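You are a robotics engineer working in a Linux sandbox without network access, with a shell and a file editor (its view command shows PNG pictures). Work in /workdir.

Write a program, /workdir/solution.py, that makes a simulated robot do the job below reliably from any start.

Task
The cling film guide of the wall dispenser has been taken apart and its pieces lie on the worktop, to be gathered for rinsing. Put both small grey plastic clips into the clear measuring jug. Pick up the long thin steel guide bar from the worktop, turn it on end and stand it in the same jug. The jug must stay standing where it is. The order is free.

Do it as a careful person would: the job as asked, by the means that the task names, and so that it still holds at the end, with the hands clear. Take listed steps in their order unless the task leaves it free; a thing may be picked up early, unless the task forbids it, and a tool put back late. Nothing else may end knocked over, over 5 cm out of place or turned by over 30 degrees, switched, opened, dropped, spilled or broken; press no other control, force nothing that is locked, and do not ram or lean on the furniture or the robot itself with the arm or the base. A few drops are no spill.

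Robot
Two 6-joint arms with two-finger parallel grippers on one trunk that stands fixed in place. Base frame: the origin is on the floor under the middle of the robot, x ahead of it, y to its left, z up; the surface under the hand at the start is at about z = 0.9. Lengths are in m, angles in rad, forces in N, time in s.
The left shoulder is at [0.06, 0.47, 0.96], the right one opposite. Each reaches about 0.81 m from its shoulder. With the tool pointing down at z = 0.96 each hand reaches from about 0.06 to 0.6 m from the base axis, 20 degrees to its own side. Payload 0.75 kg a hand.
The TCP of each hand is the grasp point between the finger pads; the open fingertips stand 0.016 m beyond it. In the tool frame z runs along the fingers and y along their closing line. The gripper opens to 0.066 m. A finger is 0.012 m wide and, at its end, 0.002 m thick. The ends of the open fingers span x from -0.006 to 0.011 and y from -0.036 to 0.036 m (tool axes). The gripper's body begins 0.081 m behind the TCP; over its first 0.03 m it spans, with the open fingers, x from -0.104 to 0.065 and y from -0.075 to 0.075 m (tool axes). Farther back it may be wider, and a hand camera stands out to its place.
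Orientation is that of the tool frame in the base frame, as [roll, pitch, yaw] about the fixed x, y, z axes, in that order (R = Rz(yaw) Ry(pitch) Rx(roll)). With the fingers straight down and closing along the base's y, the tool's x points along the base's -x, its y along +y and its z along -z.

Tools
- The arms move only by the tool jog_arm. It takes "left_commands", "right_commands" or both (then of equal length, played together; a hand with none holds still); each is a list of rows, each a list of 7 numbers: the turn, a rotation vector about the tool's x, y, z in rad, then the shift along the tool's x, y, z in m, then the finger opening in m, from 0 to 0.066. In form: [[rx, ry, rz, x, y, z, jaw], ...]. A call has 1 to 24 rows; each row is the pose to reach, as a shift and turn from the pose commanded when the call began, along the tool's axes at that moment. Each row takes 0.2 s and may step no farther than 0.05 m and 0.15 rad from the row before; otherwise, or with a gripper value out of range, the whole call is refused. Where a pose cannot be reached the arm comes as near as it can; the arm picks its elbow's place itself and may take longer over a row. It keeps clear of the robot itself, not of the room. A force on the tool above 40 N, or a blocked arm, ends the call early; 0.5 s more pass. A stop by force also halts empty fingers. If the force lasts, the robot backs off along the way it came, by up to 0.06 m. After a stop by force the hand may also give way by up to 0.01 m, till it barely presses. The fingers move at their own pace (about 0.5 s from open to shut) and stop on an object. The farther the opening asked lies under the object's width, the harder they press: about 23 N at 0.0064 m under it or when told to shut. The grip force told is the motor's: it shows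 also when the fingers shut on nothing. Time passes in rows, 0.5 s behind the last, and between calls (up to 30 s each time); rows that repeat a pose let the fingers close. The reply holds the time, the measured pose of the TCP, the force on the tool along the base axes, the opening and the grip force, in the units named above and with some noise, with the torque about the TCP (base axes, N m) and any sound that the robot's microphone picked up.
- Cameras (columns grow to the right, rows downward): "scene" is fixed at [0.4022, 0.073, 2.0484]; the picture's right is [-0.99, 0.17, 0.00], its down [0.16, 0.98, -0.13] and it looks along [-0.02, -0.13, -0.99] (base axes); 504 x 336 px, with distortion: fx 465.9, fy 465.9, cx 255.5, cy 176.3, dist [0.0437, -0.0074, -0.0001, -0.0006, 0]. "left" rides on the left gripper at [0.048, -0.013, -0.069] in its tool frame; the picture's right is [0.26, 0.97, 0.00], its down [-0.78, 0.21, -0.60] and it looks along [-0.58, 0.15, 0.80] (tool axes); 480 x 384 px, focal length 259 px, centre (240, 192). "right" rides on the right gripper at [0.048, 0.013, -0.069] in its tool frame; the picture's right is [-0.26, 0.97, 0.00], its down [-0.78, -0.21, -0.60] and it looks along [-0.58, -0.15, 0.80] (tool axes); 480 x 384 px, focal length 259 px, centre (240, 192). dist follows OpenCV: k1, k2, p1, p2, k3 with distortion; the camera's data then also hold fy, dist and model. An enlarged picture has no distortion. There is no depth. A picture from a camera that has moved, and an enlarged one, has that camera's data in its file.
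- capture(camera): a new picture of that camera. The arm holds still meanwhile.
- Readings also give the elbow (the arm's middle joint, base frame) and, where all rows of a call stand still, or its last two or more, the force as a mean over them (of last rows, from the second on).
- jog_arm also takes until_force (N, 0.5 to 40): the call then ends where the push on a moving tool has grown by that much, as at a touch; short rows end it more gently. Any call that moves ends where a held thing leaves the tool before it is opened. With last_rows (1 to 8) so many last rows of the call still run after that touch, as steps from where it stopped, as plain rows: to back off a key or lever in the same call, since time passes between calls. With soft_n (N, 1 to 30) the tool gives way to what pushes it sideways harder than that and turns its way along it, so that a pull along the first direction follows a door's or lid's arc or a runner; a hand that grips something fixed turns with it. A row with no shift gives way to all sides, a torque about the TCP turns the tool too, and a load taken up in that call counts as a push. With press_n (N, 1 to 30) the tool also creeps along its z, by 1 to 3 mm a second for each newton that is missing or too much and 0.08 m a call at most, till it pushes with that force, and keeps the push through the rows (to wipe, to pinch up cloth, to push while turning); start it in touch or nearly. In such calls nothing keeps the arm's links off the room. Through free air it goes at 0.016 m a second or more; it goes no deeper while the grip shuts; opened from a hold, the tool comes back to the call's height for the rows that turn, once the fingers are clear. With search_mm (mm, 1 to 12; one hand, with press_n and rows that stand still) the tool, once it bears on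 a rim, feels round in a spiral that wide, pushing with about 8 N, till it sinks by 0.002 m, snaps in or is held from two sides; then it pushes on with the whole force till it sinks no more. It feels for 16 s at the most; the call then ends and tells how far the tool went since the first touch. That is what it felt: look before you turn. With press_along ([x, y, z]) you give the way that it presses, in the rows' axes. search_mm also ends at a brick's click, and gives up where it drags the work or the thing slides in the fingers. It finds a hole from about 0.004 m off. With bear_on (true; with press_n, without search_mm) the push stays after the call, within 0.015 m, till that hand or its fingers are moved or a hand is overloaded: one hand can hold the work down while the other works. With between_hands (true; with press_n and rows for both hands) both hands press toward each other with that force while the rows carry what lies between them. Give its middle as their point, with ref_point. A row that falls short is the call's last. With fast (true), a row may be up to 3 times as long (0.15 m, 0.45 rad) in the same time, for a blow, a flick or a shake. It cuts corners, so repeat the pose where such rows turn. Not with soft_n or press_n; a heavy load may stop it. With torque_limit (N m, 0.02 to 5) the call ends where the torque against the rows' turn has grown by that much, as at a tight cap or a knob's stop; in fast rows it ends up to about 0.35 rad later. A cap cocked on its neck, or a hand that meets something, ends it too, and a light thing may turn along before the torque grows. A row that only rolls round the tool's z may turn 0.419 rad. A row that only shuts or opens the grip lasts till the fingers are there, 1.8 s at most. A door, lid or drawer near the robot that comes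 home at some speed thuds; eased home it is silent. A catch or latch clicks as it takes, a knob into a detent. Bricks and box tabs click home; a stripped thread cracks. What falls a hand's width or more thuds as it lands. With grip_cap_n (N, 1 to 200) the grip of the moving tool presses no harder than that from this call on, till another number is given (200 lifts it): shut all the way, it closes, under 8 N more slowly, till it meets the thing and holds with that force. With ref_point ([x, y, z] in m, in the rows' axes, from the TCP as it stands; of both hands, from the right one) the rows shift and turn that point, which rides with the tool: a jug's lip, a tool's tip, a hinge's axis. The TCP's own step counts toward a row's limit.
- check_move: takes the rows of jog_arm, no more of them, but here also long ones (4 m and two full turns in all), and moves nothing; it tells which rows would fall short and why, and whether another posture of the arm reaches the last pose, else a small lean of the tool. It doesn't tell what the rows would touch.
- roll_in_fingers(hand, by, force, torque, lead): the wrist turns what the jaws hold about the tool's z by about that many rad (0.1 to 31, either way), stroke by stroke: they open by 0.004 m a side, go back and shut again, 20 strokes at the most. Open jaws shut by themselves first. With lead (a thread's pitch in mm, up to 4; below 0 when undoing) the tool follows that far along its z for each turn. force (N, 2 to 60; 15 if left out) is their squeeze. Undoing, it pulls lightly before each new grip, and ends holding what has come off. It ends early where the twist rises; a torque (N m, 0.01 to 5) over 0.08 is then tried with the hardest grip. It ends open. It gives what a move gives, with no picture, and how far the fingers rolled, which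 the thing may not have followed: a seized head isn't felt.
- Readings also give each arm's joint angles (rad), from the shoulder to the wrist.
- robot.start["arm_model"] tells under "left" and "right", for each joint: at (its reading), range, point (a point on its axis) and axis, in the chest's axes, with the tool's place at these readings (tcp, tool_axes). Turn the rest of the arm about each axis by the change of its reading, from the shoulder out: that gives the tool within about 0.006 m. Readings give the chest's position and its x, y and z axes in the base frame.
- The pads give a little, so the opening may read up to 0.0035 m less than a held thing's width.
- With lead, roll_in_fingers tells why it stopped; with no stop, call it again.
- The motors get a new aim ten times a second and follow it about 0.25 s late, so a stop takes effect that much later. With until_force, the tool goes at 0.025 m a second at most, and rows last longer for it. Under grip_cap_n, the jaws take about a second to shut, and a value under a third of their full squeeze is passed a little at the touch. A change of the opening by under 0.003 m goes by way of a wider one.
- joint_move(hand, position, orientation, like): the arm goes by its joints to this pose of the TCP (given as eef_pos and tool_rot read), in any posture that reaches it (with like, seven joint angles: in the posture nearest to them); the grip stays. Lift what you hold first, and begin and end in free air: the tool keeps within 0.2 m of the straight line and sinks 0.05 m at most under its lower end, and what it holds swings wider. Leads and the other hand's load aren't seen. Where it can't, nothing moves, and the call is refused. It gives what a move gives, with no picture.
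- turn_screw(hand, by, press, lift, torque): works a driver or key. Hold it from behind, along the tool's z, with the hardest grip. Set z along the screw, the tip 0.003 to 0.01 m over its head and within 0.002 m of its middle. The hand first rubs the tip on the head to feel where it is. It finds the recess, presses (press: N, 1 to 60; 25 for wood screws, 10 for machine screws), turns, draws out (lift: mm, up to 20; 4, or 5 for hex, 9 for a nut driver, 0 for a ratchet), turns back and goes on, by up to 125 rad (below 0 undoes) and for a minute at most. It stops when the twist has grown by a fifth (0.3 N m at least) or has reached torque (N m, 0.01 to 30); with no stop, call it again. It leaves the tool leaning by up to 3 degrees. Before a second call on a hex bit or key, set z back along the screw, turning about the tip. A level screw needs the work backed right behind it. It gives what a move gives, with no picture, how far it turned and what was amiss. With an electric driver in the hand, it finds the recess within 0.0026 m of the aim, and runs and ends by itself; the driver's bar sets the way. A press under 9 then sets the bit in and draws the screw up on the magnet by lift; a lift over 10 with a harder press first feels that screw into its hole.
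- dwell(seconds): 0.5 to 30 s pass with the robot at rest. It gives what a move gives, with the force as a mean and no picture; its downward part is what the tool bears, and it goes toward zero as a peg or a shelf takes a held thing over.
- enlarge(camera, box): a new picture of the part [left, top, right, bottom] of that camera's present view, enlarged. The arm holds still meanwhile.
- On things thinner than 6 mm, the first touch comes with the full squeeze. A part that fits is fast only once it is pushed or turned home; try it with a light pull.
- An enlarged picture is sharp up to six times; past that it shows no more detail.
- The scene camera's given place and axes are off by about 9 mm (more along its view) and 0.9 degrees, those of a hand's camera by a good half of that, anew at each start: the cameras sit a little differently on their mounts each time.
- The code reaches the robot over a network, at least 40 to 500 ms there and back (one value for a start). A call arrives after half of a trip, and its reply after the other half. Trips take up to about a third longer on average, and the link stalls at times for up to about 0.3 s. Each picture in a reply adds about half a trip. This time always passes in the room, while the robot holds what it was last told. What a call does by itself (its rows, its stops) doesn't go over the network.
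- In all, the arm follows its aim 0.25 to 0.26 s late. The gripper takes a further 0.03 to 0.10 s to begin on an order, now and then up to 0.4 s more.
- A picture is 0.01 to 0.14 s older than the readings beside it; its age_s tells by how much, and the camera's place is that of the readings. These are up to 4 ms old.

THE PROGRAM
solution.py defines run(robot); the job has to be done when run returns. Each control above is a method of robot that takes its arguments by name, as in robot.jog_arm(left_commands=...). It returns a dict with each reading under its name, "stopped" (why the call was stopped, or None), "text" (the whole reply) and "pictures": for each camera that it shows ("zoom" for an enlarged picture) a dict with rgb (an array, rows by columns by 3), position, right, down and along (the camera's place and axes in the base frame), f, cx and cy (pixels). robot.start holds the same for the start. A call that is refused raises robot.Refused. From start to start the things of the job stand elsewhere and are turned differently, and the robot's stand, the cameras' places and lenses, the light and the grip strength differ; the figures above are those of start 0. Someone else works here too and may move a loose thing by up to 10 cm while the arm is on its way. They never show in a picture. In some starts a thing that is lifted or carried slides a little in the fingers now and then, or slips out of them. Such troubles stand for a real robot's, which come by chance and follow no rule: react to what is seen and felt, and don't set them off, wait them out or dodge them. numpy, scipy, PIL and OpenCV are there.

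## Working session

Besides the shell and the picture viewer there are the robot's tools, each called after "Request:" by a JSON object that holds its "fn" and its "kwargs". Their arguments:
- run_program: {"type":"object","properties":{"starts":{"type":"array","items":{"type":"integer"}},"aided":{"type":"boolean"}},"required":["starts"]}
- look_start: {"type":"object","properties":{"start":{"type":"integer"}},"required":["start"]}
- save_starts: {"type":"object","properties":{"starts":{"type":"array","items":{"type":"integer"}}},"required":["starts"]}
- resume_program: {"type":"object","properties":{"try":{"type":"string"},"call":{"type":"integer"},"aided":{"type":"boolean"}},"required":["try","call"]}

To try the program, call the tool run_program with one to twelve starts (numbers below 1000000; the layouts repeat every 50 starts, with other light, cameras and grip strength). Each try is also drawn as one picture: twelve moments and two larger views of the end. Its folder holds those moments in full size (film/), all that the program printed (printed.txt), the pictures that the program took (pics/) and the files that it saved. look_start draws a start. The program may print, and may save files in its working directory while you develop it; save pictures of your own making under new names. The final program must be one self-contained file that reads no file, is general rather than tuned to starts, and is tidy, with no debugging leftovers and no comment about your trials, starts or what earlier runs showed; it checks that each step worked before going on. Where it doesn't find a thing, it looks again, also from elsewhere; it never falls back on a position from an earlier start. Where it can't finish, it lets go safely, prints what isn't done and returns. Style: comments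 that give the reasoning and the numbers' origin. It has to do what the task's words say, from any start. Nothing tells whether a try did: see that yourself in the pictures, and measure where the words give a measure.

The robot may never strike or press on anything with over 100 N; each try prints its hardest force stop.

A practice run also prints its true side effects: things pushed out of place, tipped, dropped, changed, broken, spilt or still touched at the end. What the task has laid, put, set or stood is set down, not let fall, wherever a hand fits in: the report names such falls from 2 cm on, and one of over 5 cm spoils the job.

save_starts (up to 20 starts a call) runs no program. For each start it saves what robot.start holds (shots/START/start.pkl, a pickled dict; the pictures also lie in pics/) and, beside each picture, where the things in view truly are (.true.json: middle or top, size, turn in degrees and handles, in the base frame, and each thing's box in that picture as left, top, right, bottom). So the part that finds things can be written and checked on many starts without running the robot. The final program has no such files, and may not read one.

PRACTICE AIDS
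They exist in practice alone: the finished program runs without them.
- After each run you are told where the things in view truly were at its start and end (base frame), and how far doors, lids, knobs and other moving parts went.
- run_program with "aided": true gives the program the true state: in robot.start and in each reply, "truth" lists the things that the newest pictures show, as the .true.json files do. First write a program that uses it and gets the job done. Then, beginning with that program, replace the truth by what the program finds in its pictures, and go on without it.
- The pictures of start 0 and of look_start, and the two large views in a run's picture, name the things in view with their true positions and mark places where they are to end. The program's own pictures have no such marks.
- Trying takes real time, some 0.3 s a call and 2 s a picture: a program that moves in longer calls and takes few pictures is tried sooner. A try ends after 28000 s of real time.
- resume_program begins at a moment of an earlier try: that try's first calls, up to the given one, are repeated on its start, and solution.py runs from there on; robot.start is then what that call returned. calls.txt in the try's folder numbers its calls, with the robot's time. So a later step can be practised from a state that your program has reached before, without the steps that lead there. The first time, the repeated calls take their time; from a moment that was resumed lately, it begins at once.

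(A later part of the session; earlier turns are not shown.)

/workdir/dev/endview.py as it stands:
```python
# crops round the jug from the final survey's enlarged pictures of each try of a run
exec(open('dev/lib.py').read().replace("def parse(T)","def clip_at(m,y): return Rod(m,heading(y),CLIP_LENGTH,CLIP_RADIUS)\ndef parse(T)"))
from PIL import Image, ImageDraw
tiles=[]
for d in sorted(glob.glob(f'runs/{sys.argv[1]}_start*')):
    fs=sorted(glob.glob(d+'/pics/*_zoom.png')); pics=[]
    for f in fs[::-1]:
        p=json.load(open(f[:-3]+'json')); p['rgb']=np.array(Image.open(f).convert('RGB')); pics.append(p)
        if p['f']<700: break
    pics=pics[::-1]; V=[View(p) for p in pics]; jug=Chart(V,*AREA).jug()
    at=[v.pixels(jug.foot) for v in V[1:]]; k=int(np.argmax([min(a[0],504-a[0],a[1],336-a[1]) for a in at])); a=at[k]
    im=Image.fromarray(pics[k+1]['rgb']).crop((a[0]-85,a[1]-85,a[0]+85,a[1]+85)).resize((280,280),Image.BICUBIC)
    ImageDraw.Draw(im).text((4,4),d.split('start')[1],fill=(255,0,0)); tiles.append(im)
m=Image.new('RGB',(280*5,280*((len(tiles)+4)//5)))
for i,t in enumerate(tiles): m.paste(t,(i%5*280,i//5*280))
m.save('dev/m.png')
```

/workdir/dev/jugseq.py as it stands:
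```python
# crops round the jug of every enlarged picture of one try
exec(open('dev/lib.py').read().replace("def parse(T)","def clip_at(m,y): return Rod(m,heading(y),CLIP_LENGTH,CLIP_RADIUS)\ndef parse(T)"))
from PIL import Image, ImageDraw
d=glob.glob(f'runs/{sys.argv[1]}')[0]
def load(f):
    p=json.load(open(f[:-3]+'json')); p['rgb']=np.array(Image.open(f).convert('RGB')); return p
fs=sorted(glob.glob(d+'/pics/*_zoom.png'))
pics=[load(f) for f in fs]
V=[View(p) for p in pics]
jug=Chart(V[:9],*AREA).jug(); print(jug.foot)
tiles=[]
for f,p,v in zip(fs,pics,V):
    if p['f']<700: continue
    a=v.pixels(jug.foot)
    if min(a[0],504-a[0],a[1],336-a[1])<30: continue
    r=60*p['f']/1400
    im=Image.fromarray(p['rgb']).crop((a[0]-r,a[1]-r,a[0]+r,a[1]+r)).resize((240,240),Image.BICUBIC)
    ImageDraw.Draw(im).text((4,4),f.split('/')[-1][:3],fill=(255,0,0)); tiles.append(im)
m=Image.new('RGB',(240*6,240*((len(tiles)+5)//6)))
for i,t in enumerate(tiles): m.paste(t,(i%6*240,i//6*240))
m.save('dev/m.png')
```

View /workdir/dev/m.png

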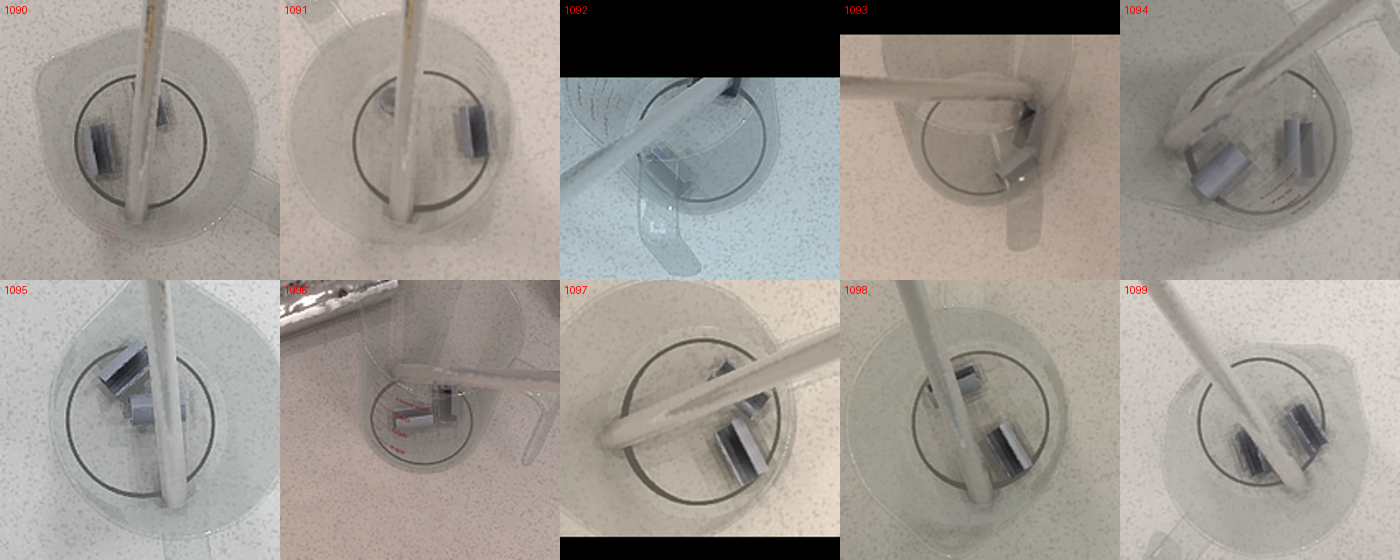

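```bash
cd /workdir && cmp solution.py dev/final_v6.py && echo same && python dev/jugseq.py 044_start1092; ls -d */ | head -20; ls -d */044* | head -12
```

```text
same
[ 0.59160036 -0.001664    0.9       ]
dev/
pics/
runs/
shots/
src/
start0/
runs/044_start1090
runs/044_start1091
runs/044_start1092
runs/044_start1093
runs/044_start1094
runs/044_start1095
runs/044_start1096
runs/044_start1097
runs/044_start1098
runs/044_start1099
```

```bash
cd /workdir && cat dev/jugseq.py; ls runs/044_start1092; cat runs/044_start1092/printed.txt
```

```text
# crops round the jug of every enlarged picture of one try
exec(open('dev/lib.py').read().replace("def parse(T)","def clip_at(m,y): return Rod(m,heading(y),CLIP_LENGTH,CLIP_RADIUS)\ndef parse(T)"))
from PIL import Image, ImageDraw
d=glob.glob(f'runs/{sys.argv[1]}')[0]
def load(f):
    p=json.load(open(f[:-3]+'json')); p['rgb']=np.array(Image.open(f).convert('RGB')); return p
fs=sorted(glob.glob(d+'/pics/*_zoom.png'))
pics=[load(f) for f in fs]
V=[View(p) for p in pics]
jug=Chart(V[:9],*AREA).jug(); print(jug.foot)
tiles=[]
for f,p,v in zip(fs,pics,V):
    if p['f']<700: continue
    a=v.pixels(jug.foot)
    if min(a[0],504-a[0],a[1],336-a[1])<30: continue
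    r=60*p['f']/1400
    im=Image.fromarray(p['rgb']).crop((a[0]-r,a[1]-r,a[0]+r,a[1]+r)).resize((240,240),Image.BICUBIC)
    ImageDraw.Draw(im).text((4,4),f.split('/')[-1][:3],fill=(255,0,0)); tiles.append(im)
m=Image.new('RGB',(240*6,240*((len(tiles)+5)//6)))
for i,t in enumerate(tiles): m.paste(t,(i%6*240,i//6*240))
m.save('dev/m.png')
calls.txt
film
film.png
pics
printed.txt
solution.py
setback: the thing lies just out of the right arm's reach
setback: the hand and the scene camera disagree about a clip's place
done: both clips and the bar are in the jug
```

View /workdir/dev/m.png

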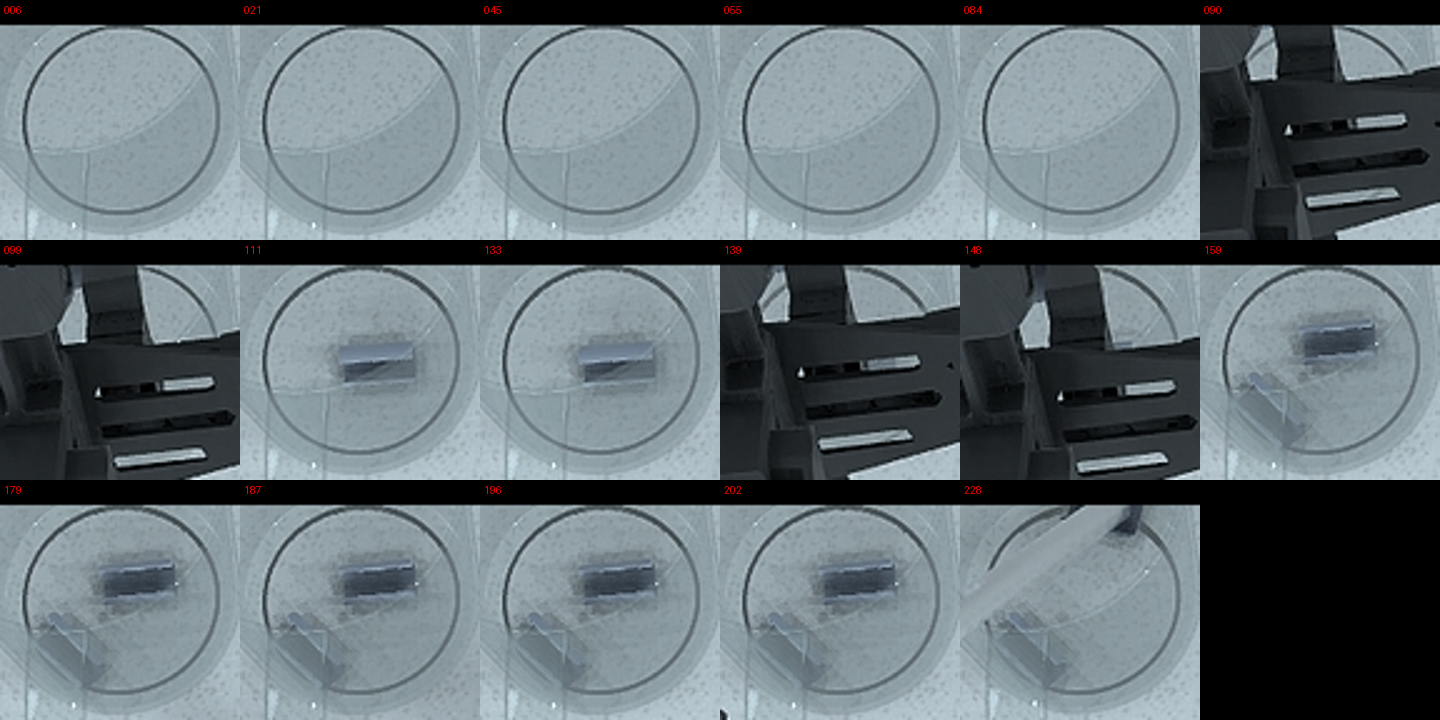

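Request:
{"fn": "run_program", "kwargs": {"starts": [1100,1101,1102,1103,1104,1105,1106,1107,1108,1109]}}

```text
start 1100: the program ran to its end; ended at 344 s after 237 calls; force stops 0; side effects: none; picture: runs/045_start1100/film.png
truly, at the start (base frame, m): measuring jug middle [0.598, -0.062, 0.972], turned 81.0 degrees; film clip middle [0.292, -0.159, 0.907], turned -48.0 degrees; guide bar middle [0.403, -0.115, 0.907], turned -83.0 degrees; lid middle [0.64, 0.45, 0.959], turned -84.0 degrees; film clip's sprung half middle [0.285, -0.166, 0.908], turned to -6.0 degrees (shut -6.0, open 28.0); food box middle [0.64, 0.45, 0.93], turned -84.0 degrees; cherry tomato middle [0.644, -0.341, 0.922], turned -10.0 degrees; cherry tomato middle [0.66, -0.368, 0.922], turned -90.0 degrees; cereal bowl middle [0.66, -0.35, 0.934], turned -90.0 degrees
truly, at the end (base frame, m): film clip middle [0.606, -0.037, 0.915], turned 168.0 degrees; measuring jug middle [0.599, -0.062, 0.972], turned 80.0 degrees; guide bar middle [0.567, -0.132, 1.065], turned -118.0 degrees; lid middle [0.64, 0.45, 0.959], turned -84.0 degrees; food box middle [0.64, 0.45, 0.93], turned -84.0 degrees; cherry tomato middle [0.644, -0.341, 0.922], turned -10.0 degrees
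truly, parts that move: film clip's sprung half turns from -6 (shut) to 28 (open) degrees: -6 at the start, -6 to -6 on the way, -6 at the end; film clip's sprung half turns from -6 (shut) to 28 (open) degrees: -6 at the start, -6 to -6 on the way, -6 at the end; film clip's sprung half turns from -6 (shut) to 28 (open) degrees: -6 at the start, -6 to -6 on the way, -6 at the end; top right kitchen unit drawer slides from 0 (shut) to 575 (open) mm: 0 at the start, 0 to 0 on the way, 0 at the end; film clip's sprung half turns from -6 (shut) to 28 (open) degrees: -6 at the start, -6 to -6 on the way, -6 at the end; second right kitchen unit drawer slides from 0 (shut) to 575 (open) mm: 0 at the start, 0 to 0 on the way, 0 at the end; film clip's sprung half turns from -6 (shut) to 28 (open) degrees: -6 at the start, -6 to -6 on the way, -6 at the end; film clip's sprung half turns from -6 (shut) to 28 (open) degrees: -6.1 at the start, -6.1 to -6.1 on the way, -6.1 at the end
setback: the right hand does not find the thing where it lay
setback: the hand and the scene camera disagree about a clip's place
done: both clips and the bar are in the jug

start 1101: the program ran to its end; ended at 202 s after 162 calls; force stops 0; side effects: none; picture: runs/045_start1101/film.png
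truly, at the start (base frame, m): measuring jug middle [0.5, -0.174, 0.972], turned -34.0 degrees; film clip middle [0.289, -0.215, 0.907], turned 165.0 degrees; guide bar middle [0.453, -0.015, 0.907], turned 3.0 degrees; lid middle [0.59, 0.4, 0.959], turned -84.0 degrees; film clip's sprung half middle [0.291, -0.206, 0.908], turned to -6.0 degrees (shut -6.0, open 28.0); food box middle [0.59, 0.4, 0.93], turned -84.0 degrees; cherry tomato middle [0.594, -0.391, 0.922], turned -10.0 degrees; cereal bowl middle [0.61, -0.4, 0.934], turned -90.0 degrees; cherry tomato middle [0.61, -0.418, 0.922], turned -90.0 degrees; cherry tomato middle [0.626, -0.391, 0.922], turned -50.0 degrees; tomato middle [0.63, -0.61, 0.931], turned -90.0 degrees; side plate middle [0.62, -0.62, 0.91], turned -70.0 degrees; sponge middle [0.62, 0.66, 0.916]
truly, at the end (base frame, m): film clip middle [0.485, -0.152, 0.91], turned -104.0 degrees; measuring jug middle [0.5, -0.175, 0.972], turned -33.0 degrees; guide bar middle [0.467, -0.22, 1.06], turned 59.0 degrees; lid middle [0.59, 0.4, 0.959], turned -84.0 degrees; food box middle [0.59, 0.4, 0.93], turned -84.0 degrees; cherry tomato middle [0.594, -0.391, 0.922], turned -10.0 degrees; cereal bowl middle [0.61, -0.4, 0.934], turned -90.0 degrees; cherry tomato middle [0.61, -0.418, 0.922], turned -90.0 degrees; cherry tomato middle [0.626, -0.391, 0.922], turned -50.0 degrees; tomato middle [0.63, -0.61, 0.931], turned -90.0 degrees; side plate middle [0.62, -0.62, 0.91], turned -70.0 degrees; sponge middle [0.62, 0.66, 0.916]
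truly, parts that move: film clip's sprung half turns from -6 (shut) to 28 (open) degrees: -6 at the start, -6 to -6 on the way, -6 at the end; film clip's sprung half turns from -6 (shut) to 28 (open) degrees: -6 at the start, -6 to -6 on the way, -6 at the end; film clip's sprung half turns from -6 (shut) to 28 (open) degrees: -6 at the start, -6 to -6 on the way, -6 at the end; film clip's sprung half turns from -6 (shut) to 28 (open) degrees: -6 at the start, -6 to -6 on the way, -6 at the end; film clip's sprung half turns from -6 (shut) to 28 (open) degrees: -6 at the start, -6 to -6 on the way, -6 at the end; film clip's sprung half turns from -6 (shut) to 28 (open) degrees: -6.1 at the start, -6.1 to -6.1 on the way, -6.1 at the end; film clip's sprung half turns from -6 (shut) to 28 (open) degrees: -6.1 at the start, -6.1 to -6.1 on the way, -6.1 at the end; film clip's sprung half turns from -6 (shut) to 28 (open) degrees: -6.1 at the start, -6.1 to -6.1 on the way, -6.1 at the end
setback: the right hand does not find the thing where it lay
done: both clips and the bar are in the jug

start 1102: the program ran to its end; ended at 184 s after 160 calls; force stops 0; side effects: none; picture: runs/045_start1102/film.png
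truly, at the start (base frame, m): film clip middle [0.324, 0.171, 0.907], turned 7.0 degrees; measuring jug middle [0.599, 0.047, 0.972], turned 41.0 degrees; film clip middle [0.321, 0.057, 0.907], turned 112.0 degrees; guide bar middle [0.368, -0.09, 0.907], turned 97.0 degrees; lid middle [0.64, 0.5, 0.959], turned -84.0 degrees; film clip's sprung half middle [0.325, 0.162, 0.908], turned to -6.0 degrees (shut -6.0, open 28.0); food box middle [0.64, 0.5, 0.93], turned -84.0 degrees; bread roll middle [0.64, 0.32, 0.923]; tomato middle [0.68, -0.51, 0.931], turned -90.0 degrees; side plate middle [0.67, -0.52, 0.91], turned -70.0 degrees
truly, at the end (base frame, m): film clip middle [0.616, 0.061, 0.91], turned 130.0 degrees; measuring jug middle [0.598, 0.047, 0.972], turned 41.0 degrees; guide bar middle [0.534, 0.059, 1.059], turned 162.0 degrees; lid middle [0.64, 0.5, 0.959], turned -84.0 degrees; food box middle [0.64, 0.5, 0.93], turned -84.0 degrees; tomato middle [0.68, -0.51, 0.931], turned -90.0 degrees; bread roll middle [0.64, 0.32, 0.923]; side plate middle [0.67, -0.52, 0.91], turned -70.0 degrees
truly, parts that move: film clip's sprung half turns from -6 (shut) to 28 (open) degrees: -6 at the start, -6 to -6 on the way, -6 at the end; film clip's sprung half turns from -6 (shut) to 28 (open) degrees: -6 at the start, -6 to -6 on the way, -6 at the end; film clip's sprung half turns from -6 (shut) to 28 (open) degrees: -6 at the start, -6 to -6 on the way, -6 at the end; film clip's sprung half turns from -6 (shut) to 28 (open) degrees: -6 at the start, -6 to -6 on the way, -6 at the end; film clip's sprung half turns from -6 (shut) to 28 (open) degrees: -6 at the start, -6 to -6 on the way, -6 at the end; film clip's sprung half turns from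 -6 (shut) to 28 (open) degrees: -6.1 at the start, -6.1 to -6.1 on the way, -6.1 at the end; film clip's sprung half turns from -6 (shut) to 28 (open) degrees: -6.1 at the start, -6.1 to -6.1 on the way, -6.1 at the end; film clip's sprung half turns from -6 (shut) to 28 (open) degrees: -6.1 at the start, -6.1 to -6.1 on the way, -6.1 at the end
setback: the left hand does not find the thing where it lay
done: both clips and the bar are in the jug

start 1103: the program ran to its end; ended at 271 s after 209 calls; force stops 0; side effects: none; picture: runs/045_start1103/film.png
truly, at the start (base frame, m): film clip middle [0.278, -0.008, 0.907], turned -16.0 degrees; measuring jug middle [0.532, 0.104, 0.972], turned -102.0 degrees; guide bar middle [0.396, 0.017, 0.907], turned 83.0 degrees; lid middle [0.59, 0.5, 0.959], turned -84.0 degrees; food box middle [0.59, 0.5, 0.93], turned -84.0 degrees; film clip's sprung half middle [0.248, -0.196, 0.908], turned to -6.0 degrees (shut -6.0, open 28.0); bread roll middle [0.59, 0.32, 0.923]; tomato middle [0.63, -0.51, 0.931], turned -90.0 degrees; side plate middle [0.62, -0.52, 0.91], turned -70.0 degrees; cherry tomato middle [0.594, -0.291, 0.922], turned -10.0 degrees; cherry tomato middle [0.61, -0.318, 0.922], turned -90.0 degrees; cereal bowl middle [0.61, -0.3, 0.934], turned -90.0 degrees; cherry tomato middle [0.626, -0.291, 0.922], turned -50.0 degrees
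truly, at the end (base frame, m): film clip middle [0.525, 0.143, 0.91], turned 168.0 degrees; measuring jug middle [0.533, 0.104, 0.972], turned -102.0 degrees; film clip middle [0.574, 0.108, 0.91], turned 81.0 degrees; guide bar middle [0.482, 0.102, 1.059], turned 23.0 degrees; lid middle [0.59, 0.5, 0.959], turned -84.0 degrees; food box middle [0.59, 0.5, 0.93], turned -84.0 degrees; tomato middle [0.63, -0.51, 0.931], turned -90.0 degrees; bread roll middle [0.59, 0.32, 0.923]; side plate middle [0.62, -0.52, 0.91], turned -70.0 degrees; cherry tomato middle [0.61, -0.318, 0.922], turned -90.0 degrees; cherry tomato middle [0.594, -0.291, 0.922], turned -10.0 degrees; cereal bowl middle [0.61, -0.3, 0.934], turned -90.0 degrees; cherry tomato middle [0.626, -0.291, 0.922], turned -50.0 degrees
truly, parts that move: film clip's sprung half turns from -6 (shut) to 28 (open) degrees: -6 at the start, -6 to -6 on the way, -6 at the end; film clip's sprung half turns from -6 (shut) to 28 (open) degrees: -6 at the start, -6 to -6 on the way, -6 at the end; film clip's sprung half turns from -6 (shut) to 28 (open) degrees: -6 at the start, -6 to -6 on the way, -6 at the end; film clip's sprung half turns from -6 (shut) to 28 (open) degrees: -6.1 at the start, -6.1 to -6.1 on the way, -6.1 at the end; film clip's sprung half turns from -6 (shut) to 28 (open) degrees: -6.1 at the start, -6.1 to -6.1 on the way, -6.1 at the end; film clip's sprung half turns from -6 (shut) to 28 (open) degrees: -6.1 at the start, -6.1 to -6.1 on the way, -6.1 at the end; film clip's sprung half turns from -6 (shut) to 28 (open) degrees: -6.1 at the start, -6.1 to -6.1 on the way, -6.1 at the end; film clip's sprung half turns from -6 (shut) to 28 (open) degrees: -6.1 at the start, -6.1 to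 -6.1 on the way, -6.1 at the end
setback: the hand and the scene camera disagree about a clip's place
setback: the left hand does not find the thing where it lay
done: both clips and the bar are in the jug

start 1104: the program ran to its end; ended at 211 s after 164 calls; force stops 0; side effects: none; picture: runs/045_start1104/film.png
truly, at the start (base frame, m): film clip middle [0.236, 0.082, 0.907], turned -102.0 degrees; measuring jug middle [0.541, 0.041, 0.972], turned -83.0 degrees; film clip middle [0.238, 0.032, 0.907], turned -74.0 degrees; guide bar middle [0.375, -0.103, 0.907], turned 72.0 degrees; lid middle [0.59, 0.5, 0.959], turned -84.0 degrees; food box middle [0.59, 0.5, 0.93], turned -84.0 degrees; bread roll middle [0.59, 0.32, 0.923]; tomato middle [0.63, -0.51, 0.931], turned -90.0 degrees; side plate middle [0.62, -0.52, 0.91], turned -70.0 degrees; cherry tomato middle [0.594, -0.291, 0.922], turned -10.0 degrees; cherry tomato middle [0.61, -0.318, 0.922], turned -90.0 degrees; cereal bowl middle [0.61, -0.3, 0.934], turned -90.0 degrees; cherry tomato middle [0.626, -0.291, 0.922], turned -50.0 degrees
truly, at the end (base frame, m): film clip middle [0.514, 0.058, 0.912], turned -42.0 degrees; measuring jug middle [0.54, 0.041, 0.972], turned -83.0 degrees; film clip middle [0.538, 0.042, 0.908], turned -116.0 degrees; guide bar middle [0.488, 0.028, 1.058], turned 29.0 degrees; lid middle [0.59, 0.5, 0.959], turned -84.0 degrees; food box middle [0.59, 0.5, 0.93], turned -84.0 degrees; bread roll middle [0.59, 0.32, 0.923]; tomato middle [0.63, -0.51, 0.931], turned -90.0 degrees; side plate middle [0.62, -0.52, 0.91], turned -70.0 degrees; cherry tomato middle [0.594, -0.291, 0.922], turned -10.0 degrees; cherry tomato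 middle [0.61, -0.318, 0.922], turned -90.0 degrees; cereal bowl middle [0.61, -0.3, 0.934], turned -90.0 degrees; cherry tomato middle [0.626, -0.291, 0.922], turned -50.0 degrees
truly, parts that move: film clip's sprung half turns from -6 (shut) to 28 (open) degrees: -6 at the start, -6 to -6 on the way, -6 at the end; film clip's sprung half turns from -6 (shut) to 28 (open) degrees: -6 at the start, -6 to -6 on the way, -6 at the end; film clip's sprung half turns from -6 (shut) to 28 (open) degrees: -6 at the start, -6 to -6 on the way, -6 at the end; top right kitchen unit drawer slides from 0 (shut) to 575 (open) mm: 0 at the start, 0 to 0 on the way, 0 at the end; film clip's sprung half turns from -6 (shut) to 28 (open) degrees: -6 at the start, -6 to -6 on the way, -6 at the end; film clip's sprung half turns from -6 (shut) to 28 (open) degrees: -6 at the start, -6 to -6 on the way, -6 at the end; second right kitchen unit drawer slides from 0 (shut) to 575 (open) mm: 0 at the start, 0 to 0 on the way, 0 at the end; film clip's sprung half turns from -6 (shut) to 28 (open) degrees: -6.1 at the start, -6.1 to -6.1 on the way, -6.1 at the end
setback: the left hand does not find the thing where it lay
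done: both clips and the bar are in the jug

start 1105: the program ran to its end; ended at 204 s after 149 calls; force stops 0; side effects: none; picture: runs/045_start1105/film.png
truly, at the start (base frame, m): film clip middle [0.244, -0.107, 0.907], turned 15.0 degrees; measuring jug middle [0.52, -0.193, 0.972], turned -18.0 degrees; film clip middle [0.307, -0.206, 0.907], turned -85.0 degrees; guide bar middle [0.422, 0.009, 0.907], turned -2.0 degrees; lid middle [0.59, 0.4, 0.959], turned -84.0 degrees; film clip's sprung half middle [0.298, -0.207, 0.908], turned to -6.0 degrees (shut -6.0, open 28.0); food box middle [0.59, 0.4, 0.93], turned -84.0 degrees; cherry tomato middle [0.594, -0.391, 0.922], turned -10.0 degrees; cereal bowl middle [0.61, -0.4, 0.934], turned -90.0 degrees; cherry tomato middle [0.61, -0.418, 0.922], turned -90.0 degrees; cherry tomato middle [0.626, -0.391, 0.922], turned -50.0 degrees; tomato middle [0.63, -0.61, 0.931], turned -90.0 degrees; side plate middle [0.62, -0.62, 0.91], turned -70.0 degrees; film clip's sprung half middle [0.246, -0.116, 0.908], turned to -6.0 degrees (shut -6.0, open 28.0); sponge middle [0.62, 0.66, 0.916]
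truly, at the end (base frame, m): film clip middle [0.508, -0.211, 0.915], turned 91.0 degrees; measuring jug middle [0.519, -0.195, 0.972], turned -18.0 degrees; film clip middle [0.491, -0.194, 0.91], turned 67.0 degrees; guide bar middle [0.472, -0.236, 1.058], turned 50.0 degrees; lid middle [0.59, 0.4, 0.959], turned -84.0 degrees; food box middle [0.59, 0.4, 0.93], turned -84.0 degrees; cherry tomato middle [0.594, -0.391, 0.922], turned -10.0 degrees; cereal bowl middle [0.61, -0.4, 0.934], turned -90.0 degrees; cherry tomato middle [0.61, -0.418, 0.922], turned -90.0 degrees; cherry tomato middle [0.626, -0.391, 0.922], turned -50.0 degrees; film clip's sprung half middle [0.483, -0.191, 0.912], turned to -6.0 degrees (shut -6.0, open 28.0); tomato middle [0.63, -0.61, 0.931], turned -90.0 degrees; side plate middle [0.62, -0.62, 0.91], turned -70.0 degrees; sponge middle [0.62, 0.66, 0.916]
truly, parts that move: film clip's sprung half turns from -6 (shut) to 28 (open) degrees: -6 at the start, -6 to -6 on the way, -6 at the end; film clip's sprung half turns from -6 (shut) to 28 (open) degrees: -6 at the start, -6 to -6 on the way, -6 at the end; film clip's sprung half turns from -6 (shut) to 28 (open) degrees: -6.1 at the start, -6.1 to -6.1 on the way, -6.1 at the end; film clip's sprung half turns from -6 (shut) to 28 (open) degrees: -6.1 at the start, -6.1 to -6.1 on the way, -6.1 at the end; film clip's sprung half turns from -6 (shut) to 28 (open) degrees: -6.1 at the start, -6.1 to -6.1 on the way, -6.1 at the end; film clip's sprung half turns from -6 (shut) to 28 (open) degrees: -6.1 at the start, -6.1 to -6.1 on the way, -6.1 at the end; film clip's sprung half turns from -6 (shut) to 28 (open) degrees: -6.1 at the start, -6.1 to -6.1 on the way,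 -6.1 at the end; film clip's sprung half turns from -6 (shut) to 28 (open) degrees: -6.1 at the start, -6.1 to -6.1 on the way, -6.1 at the end
done: both clips and the bar are in the jug

start 1106: the program ran to its end; ended at 232 s after 162 calls; force stops 0; side effects: none; picture: runs/045_start1106/film.png
truly, at the start (base frame, m): measuring jug middle [0.553, -0.003, 0.972], turned 154.0 degrees; film clip middle [0.253, -0.118, 0.907], turned -4.0 degrees; guide bar middle [0.407, -0.234, 0.907], turned -83.0 degrees; lid middle [0.59, 0.35, 0.959], turned -84.0 degrees; cherry tomato middle [0.594, -0.441, 0.922], turned -10.0 degrees; cereal bowl middle [0.61, -0.45, 0.934], turned -90.0 degrees; cherry tomato middle [0.61, -0.468, 0.922], turned -90.0 degrees; food box middle [0.59, 0.35, 0.93], turned -84.0 degrees; cherry tomato middle [0.626, -0.441, 0.922], turned -50.0 degrees; sponge middle [0.62, 0.61, 0.916]; film clip's sprung half middle [0.252, -0.127, 0.908], turned to -6.0 degrees (shut -6.0, open 28.0); tomato middle [0.63, -0.66, 0.931], turned -90.0 degrees
truly, at the end (base frame, m): film clip middle [0.54, -0.017, 0.91], turned 68.0 degrees; measuring jug middle [0.553, -0.003, 0.972], turned 154.0 degrees; film clip middle [0.555, 0.001, 0.91], turned -90.0 degrees; guide bar middle [0.555, -0.065, 1.059], turned 74.0 degrees; lid middle [0.59, 0.35, 0.959], turned -84.0 degrees; cherry tomato middle [0.594, -0.441, 0.922], turned -10.0 degrees; cereal bowl middle [0.61, -0.45, 0.934], turned -90.0 degrees; food box middle [0.59, 0.35, 0.93], turned -84.0 degrees; cherry tomato middle [0.61, -0.468, 0.922], turned -90.0 degrees; cherry tomato middle [0.626, -0.441, 0.922], turned -50.0 degrees; sponge middle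 [0.62, 0.61, 0.916]; tomato middle [0.63, -0.66, 0.931], turned -90.0 degrees
truly, parts that move: film clip's sprung half turns from -6 (shut) to 28 (open) degrees: -6 at the start, -6 to -6 on the way, -6 at the end; film clip's sprung half turns from -6 (shut) to 28 (open) degrees: -6 at the start, -6 to -6 on the way, -6 at the end; film clip's sprung half turns from -6 (shut) to 28 (open) degrees: -6 at the start, -6 to -6 on the way, -6 at the end; film clip's sprung half turns from -6 (shut) to 28 (open) degrees: -6.1 at the start, -6.1 to -6.1 on the way, -6.1 at the end; film clip's sprung half turns from -6 (shut) to 28 (open) degrees: -6.1 at the start, -6.1 to -6.1 on the way, -6.1 at the end; film clip's sprung half turns from -6 (shut) to 28 (open) degrees: -6.1 at the start, -6.1 to -6.1 on the way, -6.1 at the end; film clip's sprung half turns from -6 (shut) to 28 (open) degrees: -6.1 at the start, -6.1 to -6.1 on the way, -6.1 at the end; film clip's sprung half turns from -6 (shut) to 28 (open) degrees: -6.1 at the start, -6.1 to -6.1 on the way, -6.1 at the end
setback: the hand and the scene camera disagree about a clip's place
done: both clips and the bar are in the jug

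start 1107: the program ran to its end; ended at 278 s after 189 calls; force stops 0; side effects: none; picture: runs/045_start1107/film.png
truly, at the start (base frame, m): measuring jug middle [0.536, -0.077, 0.972], turned 116.0 degrees; guide bar middle [0.42, -0.004, 0.907], turned 90.0 degrees; lid middle [0.59, 0.45, 0.959], turned -84.0 degrees; food box middle [0.59, 0.45, 0.93], turned -84.0 degrees; cherry tomato middle [0.594, -0.341, 0.922], turned -10.0 degrees; cherry tomato middle [0.61, -0.368, 0.922], turned -90.0 degrees; cereal bowl middle [0.61, -0.35, 0.934], turned -90.0 degrees; tomato middle [0.63, -0.56, 0.931], turned -90.0 degrees; side plate middle [0.62, -0.57, 0.91], turned -70.0 degrees; bread roll middle [0.59, 0.27, 0.923]; cherry tomato middle [0.626, -0.341, 0.922], turned -50.0 degrees
truly, at the end (base frame, m): film clip middle [0.526, -0.055, 0.91], turned -156.0 degrees; measuring jug middle [0.536, -0.077, 0.972], turned 116.0 degrees; guide bar middle [0.506, -0.048, 1.059], turned 130.0 degrees; lid middle [0.59, 0.45, 0.959], turned -84.0 degrees; cherry tomato middle [0.594, -0.341, 0.922], turned -10.0 degrees; cherry tomato middle [0.61, -0.368, 0.922], turned -90.0 degrees; cereal bowl middle [0.61, -0.35, 0.934], turned -90.0 degrees; tomato middle [0.63, -0.56, 0.931], turned -90.0 degrees; side plate middle [0.62, -0.57, 0.91], turned -70.0 degrees; cherry tomato middle [0.626, -0.341, 0.922], turned -50.0 degrees; bread roll middle [0.59, 0.27, 0.923]
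truly, parts that move: film clip's sprung half turns from -6 (shut) to 28 (open) degrees: -6 at the start, -6 to -6 on the way, -6 at the end; film clip's sprung half turns from -6 (shut) to 28 (open) degrees: -6 at the start, -6 to -6 on the way, -6 at the end; film clip's sprung half turns from -6 (shut) to 28 (open) degrees: -6 at the start, -6.1 to -6 on the way, -6 at the end; top right kitchen unit drawer slides from 0 (shut) to 575 (open) mm: 0 at the start, 0 to 0 on the way, 0 at the end; second right kitchen unit drawer slides from 0 (shut) to 575 (open) mm: 0 at the start, 0 to 0 on the way, 0 at the end; film clip's sprung half turns from -6 (shut) to 28 (open) degrees: -6.1 at the start, -6.1 to -6.1 on the way, -6.1 at the end; dispenser lid turns from 0 (shut) to 102 (open) degrees: 101.7 at the start, 101.7 to 101.7 on the way, 101.7 at the end; film clip's sprung half turns from -6 (shut) to 28 (open) degrees: -6.1 at the start, -6.1 to -6.1 on the way, -6.1 at the end
setback: the left hand does not find the thing where it lay
done: both clips and the bar are in the jug

start 1108: the program ran to its end; ended at 267 s after 186 calls; force stops 0; side effects: none; picture: runs/045_start1108/film.png
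truly, at the start (base frame, m): film clip middle [0.366, -0.118, 0.907], turned -136.0 degrees; measuring jug middle [0.544, -0.171, 0.972], turned -129.0 degrees; film clip middle [0.359, -0.279, 0.907], turned -105.0 degrees; guide bar middle [0.266, -0.099, 0.907], turned 94.0 degrees; film clip's sprung half middle [0.35, -0.277, 0.908], turned to -6.0 degrees (shut -6.0, open 28.0); lid middle [0.59, 0.4, 0.959], turned -84.0 degrees; food box middle [0.59, 0.4, 0.93], turned -84.0 degrees; film clip's sprung half middle [0.359, -0.111, 0.908], turned to -6.0 degrees (shut -6.0, open 28.0); cherry tomato middle [0.594, -0.391, 0.922], turned -10.0 degrees; sponge middle [0.62, 0.66, 0.916]; cereal bowl middle [0.61, -0.4, 0.934], turned -90.0 degrees
truly, at the end (base frame, m): measuring jug middle [0.544, -0.171, 0.972], turned -129.0 degrees; film clip middle [0.549, -0.145, 0.91], turned 146.0 degrees; guide bar middle [0.501, -0.184, 1.06], turned 14.0 degrees; lid middle [0.59, 0.4, 0.959], turned -84.0 degrees; food box middle [0.59, 0.4, 0.93], turned -84.0 degrees; cherry tomato middle [0.594, -0.391, 0.922], turned -10.0 degrees; cereal bowl middle [0.61, -0.4, 0.934], turned -90.0 degrees; cherry tomato middle [0.61, -0.419, 0.922], turned -90.0 degrees; cherry tomato middle [0.626, -0.391, 0.922], turned -50.0 degrees; tomato middle [0.63, -0.61, 0.931], turned -90.0 degrees; side plate middle [0.62, -0.62, 0.91], turned -70.0 degrees; sponge middle [0.62, 0.66, 0.916]
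truly, parts that move: film clip's sprung half turns from -6 (shut) to 28 (open) degrees: -6 at the start, -6 to -6 on the way, -6 at the end; film clip's sprung half turns from -6 (shut) to 28 (open) degrees: -6 at the start, -6 to -6 on the way, -6 at the end; film clip's sprung half turns from -6 (shut) to 28 (open) degrees: -6 at the start, -6 to -6 on the way, -6 at the end; film clip's sprung half turns from -6 (shut) to 28 (open) degrees: -6.1 at the start, -6.1 to -6.1 on the way, -6.1 at the end; film clip's sprung half turns from -6 (shut) to 28 (open) degrees: -6.1 at the start, -6.1 to -6.1 on the way, -6.1 at the end; film clip's sprung half turns from -6 (shut) to 28 (open) degrees: -6.1 at the start, -6.1 to -6.1 on the way, -6.1 at the end; film clip's sprung half turns from -6 (shut) to 28 (open) degrees: -6.1 at the start, -6.1 to -6.1 on the way, -6.1 at the end; film clip's sprung half turns from -6 (shut) to 28 (open) degrees: -6.1 at the start, -6.1 to -6.1 on the way, -6.1 at the end
setback: the right hand does not find the thing where it lay
done: both clips and the bar are in the jug

start 1109: the program ran to its end; ended at 175 s after 153 calls; force stops 0; side effects: none; picture: runs/045_start1109/film.png
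truly, at the start (base frame, m): film clip middle [0.403, 0.099, 0.907], turned -78.0 degrees; measuring jug middle [0.524, -0.046, 0.972], turned 54.0 degrees; film clip middle [0.27, -0.083, 0.907], turned -10.0 degrees; guide bar middle [0.341, -0.045, 0.907], turned -90.0 degrees; lid middle [0.59, 0.5, 0.959], turned -84.0 degrees; food box middle [0.59, 0.5, 0.93], turned -84.0 degrees; bread roll middle [0.59, 0.32, 0.923]; tomato middle [0.63, -0.51, 0.931], turned -90.0 degrees; side plate middle [0.62, -0.52, 0.91], turned -70.0 degrees; cherry tomato middle [0.594, -0.291, 0.922], turned -10.0 degrees; cherry tomato middle [0.61, -0.318, 0.922], turned -90.0 degrees; cereal bowl middle [0.61, -0.3, 0.934], turned -90.0 degrees; cherry tomato middle [0.626, -0.291, 0.922], turned -50.0 degrees
truly, at the end (base frame, m): film clip middle [0.538, -0.079, 0.91], turned -12.0 degrees; measuring jug middle [0.523, -0.046, 0.972], turned 54.0 degrees; film clip middle [0.521, -0.029, 0.911], turned 31.0 degrees; guide bar middle [0.458, -0.069, 1.058], turned -167.0 degrees; bread roll middle [0.59, 0.32, 0.923]; tomato middle [0.63, -0.51, 0.931], turned -90.0 degrees; side plate middle [0.62, -0.52, 0.91], turned -70.0 degrees; cherry tomato middle [0.594, -0.291, 0.922], turned -10.0 degrees; cherry tomato middle [0.61, -0.318, 0.922], turned -90.0 degrees; cereal bowl middle [0.61, -0.3, 0.934], turned -90.0 degrees; cherry tomato middle [0.626, -0.291, 0.922], turned -50.0 degrees
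truly, parts that move: film clip's sprung half turns from -6 (shut) to 28 (open) degrees: -6 at the start, -6 to -6 on the way, -6 at the end; film clip's sprung half turns from -6 (shut) to 28 (open) degrees: -6 at the start, -6 to -6 on the way, -6 at the end; top right kitchen unit drawer slides from 0 (shut) to 575 (open) mm: 0 at the start, 0 to 0 on the way, 0 at the end; second right kitchen unit drawer slides from 0 (shut) to 575 (open) mm: 0 at the start, 0 to 0 on the way, 0 at the end; film clip's sprung half turns from -6 (shut) to 28 (open) degrees: -6.1 at the start, -6.1 to -6.1 on the way, -6.1 at the end; film clip's sprung half turns from -6 (shut) to 28 (open) degrees: -6.1 at the start, -6.1 to -6.1 on the way, -6.1 at the end; film clip's sprung half turns from -6 (shut) to 28 (open) degrees: -6.1 at the start, -6.1 to -6.1 on the way, -6.1 at the end; film clip's sprung half turns from -6 (shut) to 28 (open) degrees: -6.1 at the start, -6.1 to -6.1 on the way, -6.1 at the end
done: both clips and the bar are in the jug
```

```bash
cd /workdir && python dev/endview.py 045
```

```text
(no output)
```

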